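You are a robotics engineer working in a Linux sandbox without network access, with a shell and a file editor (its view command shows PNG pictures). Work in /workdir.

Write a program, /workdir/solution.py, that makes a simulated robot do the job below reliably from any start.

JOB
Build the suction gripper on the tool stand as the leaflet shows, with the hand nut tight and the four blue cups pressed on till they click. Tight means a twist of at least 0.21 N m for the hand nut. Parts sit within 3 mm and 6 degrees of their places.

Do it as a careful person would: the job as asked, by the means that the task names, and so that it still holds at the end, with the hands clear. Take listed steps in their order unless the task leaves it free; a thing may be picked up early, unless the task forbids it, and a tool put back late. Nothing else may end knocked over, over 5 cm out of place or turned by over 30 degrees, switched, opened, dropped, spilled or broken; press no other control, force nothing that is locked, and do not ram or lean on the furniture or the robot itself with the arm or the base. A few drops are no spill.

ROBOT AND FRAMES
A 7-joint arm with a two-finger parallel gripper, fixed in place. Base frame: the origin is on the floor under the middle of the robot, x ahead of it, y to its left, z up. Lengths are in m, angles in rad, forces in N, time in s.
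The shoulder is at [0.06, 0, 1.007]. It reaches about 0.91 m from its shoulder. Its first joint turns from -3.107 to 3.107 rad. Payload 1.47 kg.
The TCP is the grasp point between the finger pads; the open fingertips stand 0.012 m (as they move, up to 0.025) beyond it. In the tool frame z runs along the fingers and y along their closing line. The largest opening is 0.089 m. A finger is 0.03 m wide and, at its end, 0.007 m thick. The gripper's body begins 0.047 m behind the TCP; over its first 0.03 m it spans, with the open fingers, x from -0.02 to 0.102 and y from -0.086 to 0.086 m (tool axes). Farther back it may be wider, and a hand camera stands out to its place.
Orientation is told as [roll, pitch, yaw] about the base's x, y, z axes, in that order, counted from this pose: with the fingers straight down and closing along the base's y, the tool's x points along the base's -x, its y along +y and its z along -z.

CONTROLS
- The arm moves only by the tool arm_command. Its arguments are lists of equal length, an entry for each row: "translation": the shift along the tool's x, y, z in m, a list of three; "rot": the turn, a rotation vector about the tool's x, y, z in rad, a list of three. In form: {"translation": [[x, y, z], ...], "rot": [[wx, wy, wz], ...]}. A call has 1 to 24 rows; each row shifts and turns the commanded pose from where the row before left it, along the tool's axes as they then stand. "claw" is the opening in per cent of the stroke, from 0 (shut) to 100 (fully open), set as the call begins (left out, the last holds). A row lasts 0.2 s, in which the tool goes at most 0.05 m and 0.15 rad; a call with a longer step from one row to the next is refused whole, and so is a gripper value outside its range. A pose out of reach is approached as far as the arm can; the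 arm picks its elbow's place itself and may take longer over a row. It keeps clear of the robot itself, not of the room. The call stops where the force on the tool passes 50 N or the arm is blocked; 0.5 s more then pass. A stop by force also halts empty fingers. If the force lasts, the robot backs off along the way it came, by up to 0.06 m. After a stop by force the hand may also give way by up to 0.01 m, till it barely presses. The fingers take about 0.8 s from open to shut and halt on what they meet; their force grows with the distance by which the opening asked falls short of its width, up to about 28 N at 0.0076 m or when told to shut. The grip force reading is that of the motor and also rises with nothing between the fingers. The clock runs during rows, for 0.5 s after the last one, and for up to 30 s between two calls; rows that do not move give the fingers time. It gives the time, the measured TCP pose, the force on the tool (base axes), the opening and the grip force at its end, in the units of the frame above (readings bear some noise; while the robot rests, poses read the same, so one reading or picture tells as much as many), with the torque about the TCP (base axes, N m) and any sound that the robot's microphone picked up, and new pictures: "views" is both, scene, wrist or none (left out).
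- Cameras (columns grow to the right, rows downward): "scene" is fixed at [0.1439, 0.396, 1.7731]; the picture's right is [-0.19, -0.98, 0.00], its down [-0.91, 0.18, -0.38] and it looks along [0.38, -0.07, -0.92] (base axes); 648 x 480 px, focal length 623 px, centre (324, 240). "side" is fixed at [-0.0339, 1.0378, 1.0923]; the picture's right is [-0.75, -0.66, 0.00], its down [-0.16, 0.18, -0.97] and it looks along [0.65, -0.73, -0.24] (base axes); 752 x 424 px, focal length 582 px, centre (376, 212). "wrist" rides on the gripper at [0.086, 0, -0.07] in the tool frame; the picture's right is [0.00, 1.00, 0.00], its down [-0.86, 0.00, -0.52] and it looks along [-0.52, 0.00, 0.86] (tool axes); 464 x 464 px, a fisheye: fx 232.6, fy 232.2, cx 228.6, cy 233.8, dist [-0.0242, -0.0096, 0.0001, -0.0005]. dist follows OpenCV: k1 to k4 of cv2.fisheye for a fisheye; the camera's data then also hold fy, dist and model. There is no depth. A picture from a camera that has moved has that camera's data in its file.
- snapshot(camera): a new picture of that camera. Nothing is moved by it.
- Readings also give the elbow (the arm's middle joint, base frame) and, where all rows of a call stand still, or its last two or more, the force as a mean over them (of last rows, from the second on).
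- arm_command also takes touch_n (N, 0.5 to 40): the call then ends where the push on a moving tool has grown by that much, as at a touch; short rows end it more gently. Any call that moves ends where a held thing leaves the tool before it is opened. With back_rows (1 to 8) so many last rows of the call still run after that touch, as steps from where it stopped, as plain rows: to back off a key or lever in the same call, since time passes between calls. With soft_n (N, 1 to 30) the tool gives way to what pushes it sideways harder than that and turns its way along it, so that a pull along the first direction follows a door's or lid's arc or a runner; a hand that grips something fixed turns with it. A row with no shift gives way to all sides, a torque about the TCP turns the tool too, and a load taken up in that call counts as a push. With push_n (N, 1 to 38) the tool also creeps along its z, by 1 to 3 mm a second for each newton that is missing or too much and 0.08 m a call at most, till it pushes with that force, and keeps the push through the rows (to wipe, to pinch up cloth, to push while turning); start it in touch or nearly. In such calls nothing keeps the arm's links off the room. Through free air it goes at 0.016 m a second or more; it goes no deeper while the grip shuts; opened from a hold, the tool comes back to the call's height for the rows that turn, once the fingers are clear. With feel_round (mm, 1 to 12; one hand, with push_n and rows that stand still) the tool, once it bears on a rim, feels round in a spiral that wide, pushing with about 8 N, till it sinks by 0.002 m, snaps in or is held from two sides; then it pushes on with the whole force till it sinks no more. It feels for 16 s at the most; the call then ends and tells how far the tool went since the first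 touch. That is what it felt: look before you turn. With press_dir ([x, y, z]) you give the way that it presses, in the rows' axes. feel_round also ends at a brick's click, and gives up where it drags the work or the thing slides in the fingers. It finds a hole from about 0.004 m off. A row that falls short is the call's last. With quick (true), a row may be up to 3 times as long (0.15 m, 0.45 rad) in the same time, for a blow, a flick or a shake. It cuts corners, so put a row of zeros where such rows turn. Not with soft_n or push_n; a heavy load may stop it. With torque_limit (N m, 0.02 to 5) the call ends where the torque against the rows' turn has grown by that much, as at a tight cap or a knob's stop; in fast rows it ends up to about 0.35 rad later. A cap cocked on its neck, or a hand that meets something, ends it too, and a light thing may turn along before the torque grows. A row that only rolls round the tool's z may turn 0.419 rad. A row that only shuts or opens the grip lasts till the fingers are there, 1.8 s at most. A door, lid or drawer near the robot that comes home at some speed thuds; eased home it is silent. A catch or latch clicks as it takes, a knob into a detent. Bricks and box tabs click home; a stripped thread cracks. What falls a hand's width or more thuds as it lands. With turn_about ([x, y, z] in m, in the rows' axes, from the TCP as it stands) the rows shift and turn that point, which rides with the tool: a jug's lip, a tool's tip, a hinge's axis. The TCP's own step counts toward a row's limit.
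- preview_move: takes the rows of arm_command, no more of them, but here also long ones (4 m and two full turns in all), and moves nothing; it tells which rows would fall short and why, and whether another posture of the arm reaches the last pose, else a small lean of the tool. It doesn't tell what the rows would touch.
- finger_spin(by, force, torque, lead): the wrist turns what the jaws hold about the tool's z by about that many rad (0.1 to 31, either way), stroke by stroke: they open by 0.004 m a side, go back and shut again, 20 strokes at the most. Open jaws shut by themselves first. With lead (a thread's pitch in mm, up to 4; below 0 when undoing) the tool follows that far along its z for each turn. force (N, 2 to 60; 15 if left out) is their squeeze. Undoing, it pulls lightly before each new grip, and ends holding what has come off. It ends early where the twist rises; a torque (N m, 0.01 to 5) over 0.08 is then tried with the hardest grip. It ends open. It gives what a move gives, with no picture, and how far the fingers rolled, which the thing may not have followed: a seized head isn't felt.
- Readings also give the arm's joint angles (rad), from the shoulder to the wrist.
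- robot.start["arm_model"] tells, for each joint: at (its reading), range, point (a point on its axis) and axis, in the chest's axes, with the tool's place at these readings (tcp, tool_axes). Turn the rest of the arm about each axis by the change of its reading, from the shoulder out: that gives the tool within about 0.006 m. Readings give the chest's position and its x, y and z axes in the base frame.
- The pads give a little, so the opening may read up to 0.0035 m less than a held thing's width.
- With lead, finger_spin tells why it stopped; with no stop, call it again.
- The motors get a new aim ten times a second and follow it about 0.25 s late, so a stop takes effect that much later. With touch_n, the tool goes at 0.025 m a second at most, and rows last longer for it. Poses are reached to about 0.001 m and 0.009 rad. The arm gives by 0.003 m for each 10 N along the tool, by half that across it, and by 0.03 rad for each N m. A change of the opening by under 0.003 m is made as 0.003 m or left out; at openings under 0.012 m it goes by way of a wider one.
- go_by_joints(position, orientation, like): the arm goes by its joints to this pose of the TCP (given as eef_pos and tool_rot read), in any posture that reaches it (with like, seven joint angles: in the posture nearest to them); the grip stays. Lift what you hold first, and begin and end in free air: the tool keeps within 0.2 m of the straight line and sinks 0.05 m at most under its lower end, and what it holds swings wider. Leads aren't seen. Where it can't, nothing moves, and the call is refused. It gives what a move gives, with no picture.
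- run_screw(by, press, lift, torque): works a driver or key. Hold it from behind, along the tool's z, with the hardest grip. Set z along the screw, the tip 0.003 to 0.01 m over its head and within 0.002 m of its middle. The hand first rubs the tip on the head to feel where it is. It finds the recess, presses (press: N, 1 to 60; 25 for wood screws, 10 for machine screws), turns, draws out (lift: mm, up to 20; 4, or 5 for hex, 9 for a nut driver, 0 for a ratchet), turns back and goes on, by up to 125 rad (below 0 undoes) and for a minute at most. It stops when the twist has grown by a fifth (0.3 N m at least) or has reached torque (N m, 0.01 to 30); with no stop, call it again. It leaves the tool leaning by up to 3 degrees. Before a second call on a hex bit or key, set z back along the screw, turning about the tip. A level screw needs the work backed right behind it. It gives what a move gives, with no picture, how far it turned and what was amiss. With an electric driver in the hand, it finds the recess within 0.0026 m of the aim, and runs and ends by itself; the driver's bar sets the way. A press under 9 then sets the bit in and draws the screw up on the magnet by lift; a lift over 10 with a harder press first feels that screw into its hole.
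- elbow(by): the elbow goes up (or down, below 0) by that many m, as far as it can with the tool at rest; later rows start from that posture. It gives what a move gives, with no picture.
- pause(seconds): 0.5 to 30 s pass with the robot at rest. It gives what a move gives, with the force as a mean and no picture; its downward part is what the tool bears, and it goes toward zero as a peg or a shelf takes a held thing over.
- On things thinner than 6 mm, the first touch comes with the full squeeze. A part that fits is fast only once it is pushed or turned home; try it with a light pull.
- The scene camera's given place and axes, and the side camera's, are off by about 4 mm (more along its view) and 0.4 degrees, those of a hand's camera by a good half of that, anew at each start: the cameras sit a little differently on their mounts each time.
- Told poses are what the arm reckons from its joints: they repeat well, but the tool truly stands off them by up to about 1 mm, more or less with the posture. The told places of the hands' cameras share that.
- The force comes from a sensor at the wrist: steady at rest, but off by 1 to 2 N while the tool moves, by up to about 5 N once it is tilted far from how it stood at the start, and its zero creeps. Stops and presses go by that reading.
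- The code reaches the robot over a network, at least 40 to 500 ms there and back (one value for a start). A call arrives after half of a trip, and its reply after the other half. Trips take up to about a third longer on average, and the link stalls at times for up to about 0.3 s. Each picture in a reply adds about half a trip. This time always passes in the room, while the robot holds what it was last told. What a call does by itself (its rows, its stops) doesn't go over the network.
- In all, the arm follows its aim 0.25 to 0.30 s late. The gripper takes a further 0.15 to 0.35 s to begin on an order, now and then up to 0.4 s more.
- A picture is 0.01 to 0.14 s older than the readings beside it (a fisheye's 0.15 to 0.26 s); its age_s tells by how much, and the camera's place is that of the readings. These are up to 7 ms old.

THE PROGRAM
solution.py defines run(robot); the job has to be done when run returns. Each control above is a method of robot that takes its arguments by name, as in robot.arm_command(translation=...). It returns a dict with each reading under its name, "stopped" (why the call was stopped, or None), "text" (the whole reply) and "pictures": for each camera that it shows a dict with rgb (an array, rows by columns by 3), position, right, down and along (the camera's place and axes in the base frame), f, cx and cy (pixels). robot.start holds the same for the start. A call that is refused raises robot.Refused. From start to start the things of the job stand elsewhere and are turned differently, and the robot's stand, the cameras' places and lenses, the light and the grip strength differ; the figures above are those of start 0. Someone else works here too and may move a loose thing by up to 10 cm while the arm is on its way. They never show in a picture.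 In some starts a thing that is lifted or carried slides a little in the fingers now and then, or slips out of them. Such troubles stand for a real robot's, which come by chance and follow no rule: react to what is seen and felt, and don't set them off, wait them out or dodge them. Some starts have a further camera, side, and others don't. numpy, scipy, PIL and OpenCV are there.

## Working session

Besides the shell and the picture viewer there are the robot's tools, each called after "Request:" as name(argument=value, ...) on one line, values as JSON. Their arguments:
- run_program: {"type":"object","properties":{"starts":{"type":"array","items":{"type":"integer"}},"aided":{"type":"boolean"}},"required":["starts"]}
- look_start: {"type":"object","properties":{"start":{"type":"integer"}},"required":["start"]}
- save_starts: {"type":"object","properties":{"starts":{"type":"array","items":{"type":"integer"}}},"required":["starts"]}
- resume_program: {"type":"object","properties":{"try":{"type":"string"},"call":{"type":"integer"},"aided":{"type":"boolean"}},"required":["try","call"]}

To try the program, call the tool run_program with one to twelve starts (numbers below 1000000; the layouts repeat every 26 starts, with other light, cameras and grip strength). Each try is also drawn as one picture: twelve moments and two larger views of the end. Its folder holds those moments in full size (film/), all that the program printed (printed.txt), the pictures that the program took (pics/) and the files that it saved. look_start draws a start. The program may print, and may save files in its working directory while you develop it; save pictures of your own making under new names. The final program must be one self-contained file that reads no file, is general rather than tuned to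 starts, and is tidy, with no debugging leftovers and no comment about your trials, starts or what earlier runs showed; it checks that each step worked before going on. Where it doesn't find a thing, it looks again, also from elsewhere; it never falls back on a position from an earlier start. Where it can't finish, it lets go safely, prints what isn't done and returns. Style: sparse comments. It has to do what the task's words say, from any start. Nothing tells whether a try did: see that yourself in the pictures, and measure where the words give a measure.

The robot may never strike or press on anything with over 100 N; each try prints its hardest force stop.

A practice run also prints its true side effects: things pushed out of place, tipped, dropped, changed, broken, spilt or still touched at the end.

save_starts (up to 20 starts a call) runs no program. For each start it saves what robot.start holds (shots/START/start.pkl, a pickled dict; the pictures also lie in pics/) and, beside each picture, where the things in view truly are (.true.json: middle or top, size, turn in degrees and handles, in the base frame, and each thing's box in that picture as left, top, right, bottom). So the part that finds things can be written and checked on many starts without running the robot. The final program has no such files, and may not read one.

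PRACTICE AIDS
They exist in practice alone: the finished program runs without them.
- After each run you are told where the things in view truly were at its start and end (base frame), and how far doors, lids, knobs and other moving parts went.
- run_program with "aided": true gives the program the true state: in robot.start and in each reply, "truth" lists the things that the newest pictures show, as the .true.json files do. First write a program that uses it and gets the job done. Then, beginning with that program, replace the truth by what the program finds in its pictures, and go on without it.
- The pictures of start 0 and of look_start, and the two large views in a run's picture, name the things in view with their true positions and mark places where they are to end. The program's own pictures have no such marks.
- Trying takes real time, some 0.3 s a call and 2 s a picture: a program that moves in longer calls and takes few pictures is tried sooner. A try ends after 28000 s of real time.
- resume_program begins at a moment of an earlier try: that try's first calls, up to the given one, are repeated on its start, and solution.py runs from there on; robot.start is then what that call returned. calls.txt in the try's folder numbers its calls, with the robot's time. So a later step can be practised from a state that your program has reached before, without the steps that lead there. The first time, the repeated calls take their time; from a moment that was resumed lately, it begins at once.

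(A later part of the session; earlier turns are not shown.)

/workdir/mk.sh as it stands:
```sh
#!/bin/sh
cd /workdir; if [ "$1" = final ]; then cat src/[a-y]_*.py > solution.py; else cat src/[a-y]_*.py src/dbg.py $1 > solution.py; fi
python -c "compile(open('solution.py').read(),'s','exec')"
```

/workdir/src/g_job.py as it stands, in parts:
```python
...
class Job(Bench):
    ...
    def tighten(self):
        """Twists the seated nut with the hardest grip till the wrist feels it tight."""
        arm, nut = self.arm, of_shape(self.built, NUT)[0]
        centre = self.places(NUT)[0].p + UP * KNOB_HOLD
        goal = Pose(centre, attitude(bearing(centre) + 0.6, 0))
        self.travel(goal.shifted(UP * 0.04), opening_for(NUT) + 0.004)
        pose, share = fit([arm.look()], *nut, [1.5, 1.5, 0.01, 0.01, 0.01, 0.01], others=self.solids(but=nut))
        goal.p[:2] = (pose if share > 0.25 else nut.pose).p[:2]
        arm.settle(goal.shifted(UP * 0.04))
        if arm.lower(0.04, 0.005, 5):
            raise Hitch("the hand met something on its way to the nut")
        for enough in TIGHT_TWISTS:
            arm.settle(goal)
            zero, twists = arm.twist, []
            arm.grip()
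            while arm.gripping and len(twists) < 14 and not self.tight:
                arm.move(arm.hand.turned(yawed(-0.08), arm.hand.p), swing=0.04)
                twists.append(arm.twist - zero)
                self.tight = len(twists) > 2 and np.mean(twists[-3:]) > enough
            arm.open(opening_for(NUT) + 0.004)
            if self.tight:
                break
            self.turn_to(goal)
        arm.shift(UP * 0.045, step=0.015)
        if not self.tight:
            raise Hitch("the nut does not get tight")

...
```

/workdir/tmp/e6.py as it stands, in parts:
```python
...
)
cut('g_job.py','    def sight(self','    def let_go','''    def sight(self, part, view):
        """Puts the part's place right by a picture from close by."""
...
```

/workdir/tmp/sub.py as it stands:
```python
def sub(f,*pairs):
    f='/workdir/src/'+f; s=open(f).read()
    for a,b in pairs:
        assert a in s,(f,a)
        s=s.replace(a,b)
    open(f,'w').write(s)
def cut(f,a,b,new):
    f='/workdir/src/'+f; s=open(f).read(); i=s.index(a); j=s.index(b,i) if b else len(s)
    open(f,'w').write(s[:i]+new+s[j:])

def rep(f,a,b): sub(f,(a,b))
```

Request:
resume_program(try="036_start338", call=300, aided=true)

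```text
start 338: the program ran to its end; ended at 754 s after 90 calls; force stops 0; side effects: none; picture: runs/038_start338/film.png
truly, at the start (base frame, m): cross manifold middle [0.507, 0.601, 0.75], turned 15.0 degrees; cross retainer middle [0.69, 0.52, 0.758], turned -90.0 degrees; brass stem middle [0.67, 0.344, 0.769], turned 136.0 degrees; brass stem middle [0.743, 0.258, 0.769], turned -3.0 degrees; brass stem middle [0.454, 0.302, 0.769], turned -47.0 degrees; brass stem middle [0.7, 0.27, 0.769], turned 123.0 degrees; suction cup middle [0.52, 0.288, 0.754], turned 115.0 degrees; suction cup middle [0.399, 0.265, 0.754], turned -6.0 degrees; suction cup middle [0.555, 0.188, 0.759], turned -150.0 degrees; suction cup middle [0.471, -0.041, 0.754], turned -88.0 degrees; hand nut middle [0.569, 0.453, 0.749], turned -63.0 degrees
truly, at the end (base frame, m): cross manifold middle [0.59, 0.35, 0.785], turned 1.0 degrees; cross retainer middle [0.591, 0.351, 0.801], turned -88.0 degrees; brass stem middle [0.592, 0.3, 0.809], turned 136.0 degrees; brass stem middle [0.541, 0.349, 0.809], turned 14.0 degrees; brass stem middle [0.641, 0.352, 0.809], turned -51.0 degrees; brass stem middle [0.59, 0.401, 0.809], turned 139.0 degrees; suction cup middle [0.52, 0.288, 0.754], turned 115.0 degrees; suction cup middle [0.399, 0.265, 0.754], turned -6.0 degrees; suction cup middle [0.555, 0.188, 0.759], turned -150.0 degrees; suction cup middle [0.471, -0.041, 0.754], turned -88.0 degrees; hand nut middle [0.59, 0.35, 0.813], turned -115.0 degrees; leaflet middle [0.904, 0.449, 0.873], turned -88.0 degrees
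met False
grip 0.032 -0.049999999999999996
0 hand 60.4 twist 0.22 nut -174.0 ret -89.0 w 0.0317
1 hand 57.8 twist 0.22 nut -174.0 ret -89.0 w 0.0317
2 hand 55.5 twist 0.13 nut -174.0 ret -89.0 w 0.0317
3 hand 53.1 twist 0.3 nut -174.0 ret -89.0 w 0.0312
4 hand 51.3 twist 0.35 nut -175.0 ret -89.0 w 0.0307
5 hand 48.9 twist 0.39 nut -176.0 ret -89.0 w 0.0307
6 hand 46.8 twist 0.45 nut -177.0 ret -89.0 w 0.0312
met False
grip 0.0317 0.1
0 hand -16.0 twist -0.13 nut -177.0 ret -89.0 w 0.0312
1 hand -14.0 twist -0.17 nut -177.0 ret -89.0 w 0.0312
2 hand -12.1 twist -0.39 nut -176.0 ret -89.0 w 0.0307
3 hand -9.6 twist -0.27 nut -174.0 ret -89.0 w 0.0307
4 hand -7.3 twist -0.2 nut -172.0 ret -89.0 w 0.0307
5 hand -4.9 twist -0.2 nut -170.0 ret -89.0 w 0.0307
6 hand -2.6 twist -0.25 nut -168.0 ret -89.0 w 0.0307
7 hand -0.3 twist -0.28 nut -166.0 ret -89.0 w 0.0307
8 hand 2.1 twist -0.11 nut -163.0 ret -89.0 w 0.0307
9 hand 4.3 twist -0.14 nut -161.0 ret -89.0 w 0.0307
10 hand 6.7 twist -0.26 nut -159.0 ret -89.0 w 0.0307
11 hand 8.8 twist -0.18 nut -157.0 ret -89.0 w 0.0307
12 hand 11.3 twist -0.2 nut -154.0 ret -89.0 w 0.0307
13 hand 13.7 twist -0.2 nut -152.0 ret -89.0 w 0.0307
14 hand 16.0 twist -0.17 nut -150.0 ret -88.0 w 0.0307
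15 hand 18.3 twist -0.07 nut -147.0 ret -88.0 w 0.0307
16 hand 20.4 twist -0.17 nut -145.0 ret -88.0 w 0.0307
17 hand 23.0 twist -0.11 nut -143.0 ret -88.0 w 0.0307
18 hand 25.0 twist -0.17 nut -140.0 ret -88.0 w 0.0307
19 hand 27.6 twist -0.14 nut -138.0 ret -88.0 w 0.0307
20 hand 29.7 twist -0.07 nut -136.0 ret -88.0 w 0.0307
21 hand 32.0 twist -0.11 nut -134.0 ret -88.0 w 0.0307
22 hand 34.3 twist -0.08 nut -131.0 ret -88.0 w 0.0307
23 hand 36.9 twist -0.07 nut -129.0 ret -88.0 w 0.0307
24 hand 38.9 twist -0.06 nut -127.0 ret -88.0 w 0.0307
25 hand 41.2 twist -0.07 nut -124.0 ret -88.0 w 0.0307
26 hand 43.6 twist -0.06 nut -122.0 ret -88.0 w 0.0307
27 hand 46.1 twist -0.06 nut -120.0 ret -88.0 w 0.0307
28 hand 48.2 twist -0.06 nut -117.0 ret -88.0 w 0.0307
29 hand 50.4 twist -0.05 nut -115.0 ret -88.0 w 0.0307
```

```bash
cd /workdir/tmp && python3 - <<'E'
from sub import *
rep('g_job.py','''            if self.tight:
                break
''','''            if self.tight:
                print(f"The nut is tightened to {np.mean(twists[-3:]):.2f} N m.")
                break
''')
E
cd .. && ./mk.sh final && awk 'length>120' solution.py; tail -25 solution.py; md5sum solution.py; cp solution.py old/final_v1.py
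```

```text
        left = [f"{count - len(of_shape(self.built, shape))} x {shape.name}" for shape, count in ORDER.items()
                if len(of_shape(self.built, shape)) < count]
        return left + ["tightening the nut"] * (not self.tight)


def run(robot):
    job = Job(robot)
    hitches, pending = 0, False
    for _ in range(MOST_STEPS):
        try:
            if pending:
                job.recover()
            pending = False
            if not job.step():
                break
        except (Hitch, robot.Refused) as hitch:
            print(f"Hitch: {hitch}")
            hitches, pending = hitches + 1, True
            if hitches > MOST_HITCHES:
                break
    with contextlib.suppress(Hitch, robot.Refused):
        job.free_hand()
    with contextlib.suppress(Hitch, robot.Refused):
        job.rest()
    print("Not done: " + ", ".join(job.undone()) if job.undone() else "The gripper is built.")
af5e718414ddf1a8252ce643b1bdef74  solution.py
```

Request:
run_program(starts=[349,350,351,352,353,354,355,356,357,358,359,360])

```text
start 349: the program ran to its end; ended at 921 s after 461 calls; force stops 0; side effects: none; picture: runs/039_start349/film.png
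truly, at the start (base frame, m): cross manifold middle [0.379, 0.307, 0.75], turned 90.0 degrees; cross retainer middle [0.69, 0.47, 0.758], turned -90.0 degrees; brass stem middle [0.54, 0.119, 0.774], turned -138.0 degrees; brass stem middle [0.615, 0.036, 0.774], turned 168.0 degrees; brass stem middle [0.743, 0.049, 0.769], turned 109.0 degrees; brass stem middle [0.688, 0.352, 0.769], turned -25.0 degrees; suction cup middle [0.759, 0.234, 0.754], turned -71.0 degrees; suction cup middle [0.549, 0.048, 0.759], turned 32.0 degrees; suction cup middle [0.38, 0.177, 0.754], turned 47.0 degrees; suction cup middle [0.478, 0.225, 0.754], turned -150.0 degrees; hand nut middle [0.347, 0.103, 0.749], turned -150.0 degrees
truly, at the end (base frame, m): cross manifold middle [0.59, 0.3, 0.785], turned 90.0 degrees; cross retainer middle [0.59, 0.301, 0.801], turned -90.0 degrees; brass stem middle [0.64, 0.3, 0.809], turned -124.0 degrees; brass stem middle [0.59, 0.25, 0.809], turned -163.0 degrees; brass stem middle [0.59, 0.35, 0.809], turned 133.0 degrees; brass stem middle [0.54, 0.3, 0.809], turned -13.0 degrees; suction cup middle [0.64, 0.3, 0.845], turned -73.0 degrees; suction cup middle [0.59, 0.35, 0.845], turned 61.0 degrees; suction cup middle [0.59, 0.25, 0.845], turned 42.0 degrees; suction cup middle [0.54, 0.3, 0.845], turned 145.0 degrees; hand nut middle [0.59, 0.3, 0.813], turned -177.0 degrees
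The nut is tightened to 0.36 N m.
The gripper is built.

start 350: the program ran to its end; ended at 1213 s after 557 calls; force stops 0; side effects: none; picture: runs/039_start350/film.png
truly, at the start (base frame, m): cross manifold middle [0.389, 0.479, 0.75], turned -1.0 degrees; cross retainer middle [0.69, 0.47, 0.758], turned -90.0 degrees; brass stem middle [0.636, 0.332, 0.769], turned -104.0 degrees; brass stem middle [0.707, 0.298, 0.769], turned 92.0 degrees; brass stem middle [0.591, 0.02, 0.774], turned 95.0 degrees; brass stem middle [0.711, 0.239, 0.769], turned 88.0 degrees; suction cup middle [0.399, 0.346, 0.754], turned 154.0 degrees; suction cup middle [0.705, -0.006, 0.754], turned 14.0 degrees; suction cup middle [0.591, 0.149, 0.759], turned 118.0 degrees; suction cup middle [0.533, 0.34, 0.754], turned 25.0 degrees; hand nut middle [0.558, 0.091, 0.754], turned 111.0 degrees
truly, at the end (base frame, m): cross manifold middle [0.59, 0.3, 0.785], turned -91.0 degrees; cross retainer middle [0.591, 0.3, 0.801], turned -92.0 degrees; brass stem middle [0.59, 0.251, 0.809], turned -109.0 degrees; brass stem middle [0.541, 0.301, 0.809], turned 110.0 degrees; brass stem middle [0.641, 0.299, 0.809], turned 121.0 degrees; brass stem middle [0.592, 0.351, 0.809], turned 103.0 degrees; suction cup middle [0.541, 0.301, 0.845], turned 141.0 degrees; suction cup middle [0.59, 0.251, 0.845], turned 37.0 degrees; suction cup middle [0.592, 0.351, 0.845], turned -160.0 degrees; suction cup middle [0.641, 0.299, 0.845], turned 84.0 degrees; hand nut middle [0.59, 0.3, 0.813], turned 9.0 degrees
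The nut is tightened to 0.39 N m.
Hitch: the part left the fingers
The gripper is built.

start 351: the program ran to its end; ended at 1027 s after 487 calls; force stops 0; side effects: none; picture: runs/039_start351/film.png
truly, at the start (base frame, m): cross manifold middle [0.475, 0.167, 0.75], turned 110.0 degrees; cross retainer middle [0.69, 0.17, 0.758], turned -90.0 degrees; brass stem middle [0.451, 0.043, 0.769], turned 152.0 degrees; brass stem middle [0.588, -0.134, 0.774], turned 153.0 degrees; brass stem middle [0.59, -0.194, 0.774], turned -125.0 degrees; brass stem middle [0.379, -0.141, 0.769], turned -69.0 degrees; suction cup middle [0.718, -0.038, 0.754], turned 104.0 degrees; suction cup middle [0.496, 0.017, 0.754], turned -3.0 degrees; suction cup middle [0.529, -0.398, 0.754], turned -93.0 degrees; suction cup middle [0.542, -0.281, 0.759], turned -6.0 degrees; hand nut middle [0.719, 0.022, 0.749], turned -83.0 degrees
truly, at the end (base frame, m): cross manifold middle [0.59, 0.0, 0.785], turned 89.0 degrees; cross retainer middle [0.591, -0.001, 0.801], turned -92.0 degrees; brass stem middle [0.641, -0.001, 0.809], turned 144.0 degrees; brass stem middle [0.59, -0.05, 0.809], turned 160.0 degrees; brass stem middle [0.592, 0.05, 0.809], turned -99.0 degrees; brass stem middle [0.541, 0.001, 0.809], turned -46.0 degrees; suction cup middle [0.59, -0.05, 0.845], turned 101.0 degrees; suction cup middle [0.641, -0.001, 0.845], turned 7.0 degrees; suction cup middle [0.541, 0.001, 0.845], turned -53.0 degrees; suction cup middle [0.592, 0.05, 0.845], turned 31.0 degrees; hand nut middle [0.59, 0.0, 0.813], turned -104.0 degrees
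The nut is tightened to 0.41 N m.
The gripper is built.

start 352: the program ran to its end; ended at 951 s after 465 calls; force stops 0; side effects: none; picture: runs/039_start352/film.png
truly, at the start (base frame, m): cross manifold middle [0.514, 0.364, 0.75], turned -99.0 degrees; cross retainer middle [0.74, 0.42, 0.758], turned -90.0 degrees; brass stem middle [0.661, -0.046, 0.774], turned 92.0 degrees; brass stem middle [0.727, 0.189, 0.769], turned 97.0 degrees; brass stem middle [0.786, 0.213, 0.769], turned 68.0 degrees; brass stem middle [0.795, 0.09, 0.769], turned 137.0 degrees; suction cup middle [0.418, 0.202, 0.754], turned 110.0 degrees; suction cup middle [0.473, 0.157, 0.754], turned -27.0 degrees; suction cup middle [0.675, -0.153, 0.754], turned 118.0 degrees; suction cup middle [0.7, 0.252, 0.754], turned 173.0 degrees; hand nut middle [0.52, 0.03, 0.749], turned 133.0 degrees
truly, at the end (base frame, m): cross manifold middle [0.641, 0.249, 0.785], turned 179.0 degrees; cross retainer middle [0.641, 0.25, 0.801], turned -91.0 degrees; brass stem middle [0.641, 0.299, 0.809], turned 55.0 degrees; brass stem middle [0.691, 0.249, 0.809], turned 101.0 degrees; brass stem middle [0.591, 0.25, 0.809], turned 86.0 degrees; brass stem middle [0.64, 0.199, 0.809], turned 171.0 degrees; suction cup middle [0.64, 0.199, 0.845], turned 100.0 degrees; suction cup middle [0.591, 0.25, 0.845], turned -23.0 degrees; suction cup middle [0.691, 0.249, 0.845], turned 153.0 degrees; suction cup middle [0.641, 0.299, 0.845], turned -159.0 degrees; hand nut middle [0.64, 0.25, 0.813], turned 121.0 degrees
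Hitch: a part has been moved
The nut is tightened to 0.42 N m.
The gripper is built.

start 353: the program ran to its end; ended at 941 s after 479 calls; force stops 0; side effects: none; picture: runs/039_start353/film.png
truly, at the start (base frame, m): cross manifold middle [0.463, 0.372, 0.75], turned 141.0 degrees; cross retainer middle [0.69, 0.47, 0.758], turned -90.0 degrees; brass stem middle [0.443, -0.012, 0.769], turned -138.0 degrees; brass stem middle [0.664, 0.364, 0.769], turned -106.0 degrees; brass stem middle [0.611, 0.365, 0.769], turned 31.0 degrees; brass stem middle [0.685, 0.167, 0.769], turned 46.0 degrees; suction cup middle [0.745, 0.054, 0.754], turned 101.0 degrees; suction cup middle [0.593, 0.099, 0.759], turned 14.0 degrees; suction cup middle [0.417, 0.224, 0.754], turned -27.0 degrees; suction cup middle [0.447, 0.144, 0.754], turned -20.0 degrees; hand nut middle [0.559, -0.08, 0.749], turned 158.0 degrees
truly, at the end (base frame, m): cross manifold middle [0.59, 0.3, 0.785], turned 90.0 degrees; cross retainer middle [0.591, 0.3, 0.801], turned -90.0 degrees; brass stem middle [0.591, 0.35, 0.809], turned -102.0 degrees; brass stem middle [0.54, 0.3, 0.809], turned -90.0 degrees; brass stem middle [0.641, 0.3, 0.809], turned 25.0 degrees; brass stem middle [0.59, 0.25, 0.809], turned 79.0 degrees; suction cup middle [0.591, 0.35, 0.845], turned 131.0 degrees; suction cup middle [0.59, 0.25, 0.845], turned -51.0 degrees; suction cup middle [0.54, 0.3, 0.845], turned -26.0 degrees; suction cup middle [0.641, 0.3, 0.845], turned -11.0 degrees; hand nut middle [0.59, 0.3, 0.813], turned 157.0 degrees
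The nut is tightened to 0.44 N m.
The gripper is built.

start 354: the program ran to its end; ended at 929 s after 470 calls; force stops 0; side effects: none; picture: runs/039_start354/film.png
truly, at the start (base frame, m): cross manifold middle [0.463, 0.379, 0.75], turned -16.0 degrees; cross retainer middle [0.69, 0.37, 0.758], turned -90.0 degrees; brass stem middle [0.739, -0.119, 0.769], turned 5.0 degrees; brass stem middle [0.662, 0.238, 0.769], turned -18.0 degrees; brass stem middle [0.66, 0.115, 0.769], turned 145.0 degrees; brass stem middle [0.351, 0.141, 0.769], turned 40.0 degrees; suction cup middle [0.579, 0.334, 0.754], turned -34.0 degrees; suction cup middle [0.72, 0.065, 0.754], turned -23.0 degrees; suction cup middle [0.408, 0.16, 0.754], turned 61.0 degrees; suction cup middle [0.742, 0.125, 0.754], turned -177.0 degrees; hand nut middle [0.537, -0.033, 0.754], turned 177.0 degrees
truly, at the end (base frame, m): cross manifold middle [0.59, 0.2, 0.785], turned -89.0 degrees; cross retainer middle [0.59, 0.2, 0.801], turned -89.0 degrees; brass stem middle [0.59, 0.249, 0.809], turned 40.0 degrees; brass stem middle [0.641, 0.2, 0.809], turned -66.0 degrees; brass stem middle [0.541, 0.198, 0.809], turned -77.0 degrees; brass stem middle [0.592, 0.149, 0.809], turned 30.0 degrees; suction cup middle [0.641, 0.2, 0.845], turned -60.0 degrees; suction cup middle [0.59, 0.249, 0.845], turned -61.0 degrees; suction cup middle [0.592, 0.149, 0.845], turned 52.0 degrees; suction cup middle [0.541, 0.198, 0.845], turned -176.0 degrees; hand nut middle [0.59, 0.2, 0.813], turned 178.0 degrees; leaflet middle [0.87, 0.239, 0.873], turned -90.0 degrees
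The nut is tightened to 0.37 N m.
The gripper is built.

start 355: the program ran to its end; ended at 876 s after 439 calls; force stops 0; side effects: none; picture: runs/039_start355/film.png
truly, at the start (base frame, m): cross manifold middle [0.371, 0.421, 0.75], turned 134.0 degrees; cross retainer middle [0.69, 0.37, 0.758], turned -90.0 degrees; brass stem middle [0.74, 0.244, 0.769], turned 168.0 degrees; brass stem middle [0.683, 0.186, 0.769], turned -4.0 degrees; brass stem middle [0.562, 0.048, 0.774], turned 22.0 degrees; brass stem middle [0.726, 0.156, 0.769], turned 7.0 degrees; suction cup middle [0.495, 0.246, 0.754], turned 86.0 degrees; suction cup middle [0.439, 0.146, 0.754], turned -14.0 degrees; suction cup middle [0.759, 0.044, 0.754], turned 76.0 degrees; suction cup middle [0.427, -0.025, 0.754], turned -177.0 degrees; hand nut middle [0.504, 0.342, 0.749], turned 113.0 degrees
truly, at the end (base frame, m): cross manifold middle [0.59, 0.2, 0.785], turned 91.0 degrees; cross retainer middle [0.59, 0.2, 0.801], turned -89.0 degrees; brass stem middle [0.59, 0.25, 0.809], turned 116.0 degrees; brass stem middle [0.641, 0.201, 0.809], turned 13.0 degrees; brass stem middle [0.591, 0.15, 0.809], turned 32.0 degrees; brass stem middle [0.541, 0.199, 0.809], turned 16.0 degrees; suction cup middle [0.641, 0.201, 0.845], turned 8.0 degrees; suction cup middle [0.541, 0.199, 0.845], turned 11.0 degrees; suction cup middle [0.591, 0.15, 0.845], turned 88.0 degrees; suction cup middle [0.59, 0.25, 0.845], turned -146.0 degrees; hand nut middle [0.59, 0.2, 0.813], turned 78.0 degrees
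The nut is tightened to 0.34 N m.
The gripper is built.

start 356: the program ran to its end; ended at 1091 s after 498 calls; force stops 0; side effects: none; picture: runs/039_start356/film.png
truly, at the start (base frame, m): cross manifold middle [0.408, 0.526, 0.75], turned -132.0 degrees; cross retainer middle [0.69, 0.47, 0.758], turned -90.0 degrees; brass stem middle [0.714, -0.003, 0.769], turned 147.0 degrees; brass stem middle [0.42, 0.223, 0.769], turned 95.0 degrees; brass stem middle [0.681, 0.293, 0.769], turned -159.0 degrees; brass stem middle [0.714, 0.105, 0.769], turned 82.0 degrees; suction cup middle [0.429, 0.357, 0.754], turned -178.0 degrees; suction cup middle [0.543, 0.157, 0.759], turned -178.0 degrees; suction cup middle [0.476, 0.304, 0.754], turned -130.0 degrees; suction cup middle [0.672, -0.094, 0.754], turned 18.0 degrees; hand nut middle [0.608, 0.077, 0.754], turned 60.0 degrees
truly, at the end (base frame, m): cross manifold middle [0.59, 0.3, 0.785], turned 179.0 degrees; cross retainer middle [0.591, 0.301, 0.801], turned -91.0 degrees; brass stem middle [0.59, 0.251, 0.809], turned 171.0 degrees; brass stem middle [0.592, 0.351, 0.809], turned 97.0 degrees; brass stem middle [0.641, 0.299, 0.809], turned -136.0 degrees; brass stem middle [0.541, 0.302, 0.809], turned 104.0 degrees; suction cup middle [0.541, 0.302, 0.845], turned 171.0 degrees; suction cup middle [0.592, 0.351, 0.845], turned -162.0 degrees; suction cup middle [0.641, 0.299, 0.845], turned -140.0 degrees; suction cup middle [0.59, 0.251, 0.845], turned 52.0 degrees; hand nut middle [0.59, 0.3, 0.813], turned 57.0 degrees
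The nut is tightened to 0.44 N m.
The gripper is built.

start 357: the program ran to its end; ended at 1070 s after 490 calls; force stops 0; side effects: none; picture: runs/039_start357/film.png
truly, at the start (base frame, m): cross manifold middle [0.483, 0.446, 0.75], turned -26.0 degrees; cross retainer middle [0.69, 0.37, 0.758], turned -90.0 degrees; brass stem middle [0.385, 0.084, 0.769], turned -98.0 degrees; brass stem middle [0.716, 0.006, 0.769], turned -118.0 degrees; brass stem middle [0.731, -0.143, 0.769], turned 54.0 degrees; brass stem middle [0.562, 0.144, 0.769], turned -146.0 degrees; suction cup middle [0.725, 0.228, 0.754], turned -60.0 degrees; suction cup middle [0.608, -0.03, 0.759], turned 109.0 degrees; suction cup middle [0.687, 0.168, 0.754], turned -156.0 degrees; suction cup middle [0.456, 0.038, 0.754], turned 108.0 degrees; hand nut middle [0.567, 0.058, 0.754], turned -17.0 degrees
truly, at the end (base frame, m): cross manifold middle [0.591, 0.2, 0.785], turned -91.0 degrees; cross retainer middle [0.589, 0.199, 0.801], turned -91.0 degrees; brass stem middle [0.591, 0.25, 0.809], turned -80.0 degrees; brass stem middle [0.59, 0.149, 0.809], turned -105.0 degrees; brass stem middle [0.54, 0.2, 0.809], turned 89.0 degrees; brass stem middle [0.64, 0.199, 0.809], turned -166.0 degrees; suction cup middle [0.59, 0.149, 0.845], turned -63.0 degrees; suction cup middle [0.54, 0.2, 0.845], turned 135.0 degrees; suction cup middle [0.64, 0.199, 0.845], turned -118.0 degrees; suction cup middle [0.591, 0.25, 0.845], turned 128.0 degrees; hand nut middle [0.59, 0.2, 0.813], turned 71.0 degrees
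The nut is tightened to 0.45 N m.
The gripper is built.

start 358: the program ran to its end; ended at 942 s after 507 calls; force stops 0; side effects: none; picture: runs/039_start358/film.png
truly, at the start (base frame, m): cross manifold middle [0.492, 0.525, 0.75], turned -37.0 degrees; cross retainer middle [0.69, 0.52, 0.758], turned -90.0 degrees; brass stem middle [0.49, 0.389, 0.769], turned 116.0 degrees; brass stem middle [0.704, 0.299, 0.769], turned -109.0 degrees; brass stem middle [0.415, 0.333, 0.769], turned 172.0 degrees; brass stem middle [0.723, 0.253, 0.769], turned -83.0 degrees; suction cup middle [0.586, -0.016, 0.754], turned 49.0 degrees; suction cup middle [0.456, 0.267, 0.754], turned -128.0 degrees; suction cup middle [0.607, 0.052, 0.759], turned -36.0 degrees; suction cup middle [0.77, 0.168, 0.754], turned -101.0 degrees; hand nut middle [0.736, 0.394, 0.749], turned 58.0 degrees
truly, at the end (base frame, m): cross manifold middle [0.59, 0.35, 0.785], turned -90.0 degrees; cross retainer middle [0.591, 0.35, 0.801], turned -91.0 degrees; brass stem middle [0.54, 0.351, 0.809], turned 115.0 degrees; brass stem middle [0.59, 0.301, 0.809], turned -95.0 degrees; brass stem middle [0.641, 0.35, 0.809], turned 162.0 degrees; brass stem middle [0.591, 0.4, 0.809], turned -126.0 degrees; suction cup middle [0.641, 0.35, 0.845], turned 83.0 degrees; suction cup middle [0.54, 0.351, 0.845], turned -103.0 degrees; suction cup middle [0.591, 0.4, 0.845], turned -1.0 degrees; suction cup middle [0.59, 0.301, 0.845], turned -108.0 degrees; hand nut middle [0.59, 0.35, 0.813], turned 24.0 degrees
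The nut is tightened to 0.44 N m.
The gripper is built.

start 359: the program ran to its end; ended at 1252 s after 599 calls; force stops 0; side effects: none; picture: runs/039_start359/film.png
truly, at the start (base frame, m): cross manifold middle [0.466, 0.26, 0.75], turned -3.0 degrees; cross retainer middle [0.69, 0.27, 0.758], turned -90.0 degrees; brass stem middle [0.598, -0.089, 0.774], turned -6.0 degrees; brass stem middle [0.45, -0.153, 0.769], turned 1.0 degrees; brass stem middle [0.472, 0.061, 0.769], turned -51.0 degrees; brass stem middle [0.683, -0.065, 0.769], turned 32.0 degrees; suction cup middle [0.661, 0.045, 0.754], turned -126.0 degrees; suction cup middle [0.514, 0.14, 0.754], turned -50.0 degrees; suction cup middle [0.393, 0.098, 0.754], turned 70.0 degrees; suction cup middle [0.703, -0.252, 0.754], turned -100.0 degrees; hand nut middle [0.702, 0.129, 0.749], turned -109.0 degrees
truly, at the end (base frame, m): cross manifold middle [0.59, 0.1, 0.785], turned 1.0 degrees; cross retainer middle [0.591, 0.1, 0.801], turned -89.0 degrees; brass stem middle [0.59, 0.15, 0.809], turned -60.0 degrees; brass stem middle [0.641, 0.101, 0.809], turned 30.0 degrees; brass stem middle [0.592, 0.05, 0.809], turned -56.0 degrees; brass stem middle [0.54, 0.099, 0.809], turned 60.0 degrees; suction cup middle [0.59, 0.15, 0.845], turned -103.0 degrees; suction cup middle [0.592, 0.05, 0.845], turned -5.0 degrees; suction cup middle [0.54, 0.099, 0.845], turned 67.0 degrees; suction cup middle [0.641, 0.101, 0.845], turned -70.0 degrees; hand nut middle [0.59, 0.1, 0.813], turned -121.0 degrees; leaflet middle [0.885, 0.163, 0.873], turned -89.0 degrees
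Hitch: the part left the fingers
Hitch: the fingers did not close on the stem
Hitch: the part left the fingers
The nut is tightened to 0.36 N m.
The gripper is built.

start 360: the program ran to its end; ended at 1129 s after 509 calls; force stops 0; side effects: none; picture: runs/039_start360/film.png
truly, at the start (base frame, m): cross manifold middle [0.459, 0.298, 0.75], turned 61.0 degrees; cross retainer middle [0.69, 0.27, 0.758], turned -90.0 degrees; brass stem middle [0.458, -0.099, 0.769], turned -6.0 degrees; brass stem middle [0.455, 0.159, 0.769], turned 4.0 degrees; brass stem middle [0.49, 0.115, 0.769], turned -159.0 degrees; brass stem middle [0.483, -0.169, 0.769], turned -86.0 degrees; suction cup middle [0.504, 0.053, 0.754], turned 72.0 degrees; suction cup middle [0.719, -0.12, 0.754], turned -53.0 degrees; suction cup middle [0.7, 0.076, 0.754], turned -3.0 degrees; suction cup middle [0.806, -0.216, 0.754], turned 59.0 degrees; hand nut middle [0.434, 0.095, 0.749], turned -166.0 degrees
truly, at the end (base frame, m): cross manifold middle [0.591, 0.1, 0.785], turned 0.0 degrees; cross retainer middle [0.591, 0.099, 0.801], turned -90.0 degrees; brass stem middle [0.591, 0.05, 0.809], turned 14.0 degrees; brass stem middle [0.641, 0.1, 0.809], turned -9.0 degrees; brass stem middle [0.541, 0.1, 0.809], turned -162.0 degrees; brass stem middle [0.591, 0.149, 0.809], turned -48.0 degrees; suction cup middle [0.541, 0.1, 0.845], turned 76.0 degrees; suction cup middle [0.591, 0.05, 0.845], turned -37.0 degrees; suction cup middle [0.641, 0.1, 0.845], turned 134.0 degrees; suction cup middle [0.591, 0.149, 0.845], turned 91.0 degrees; hand nut middle [0.59, 0.1, 0.813], turned 169.0 degrees; leaflet middle [0.9, 0.043, 0.873], turned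 -86.0 degrees
The nut is tightened to 0.37 N m.
Hitch: a part has been moved
The gripper is built.
```

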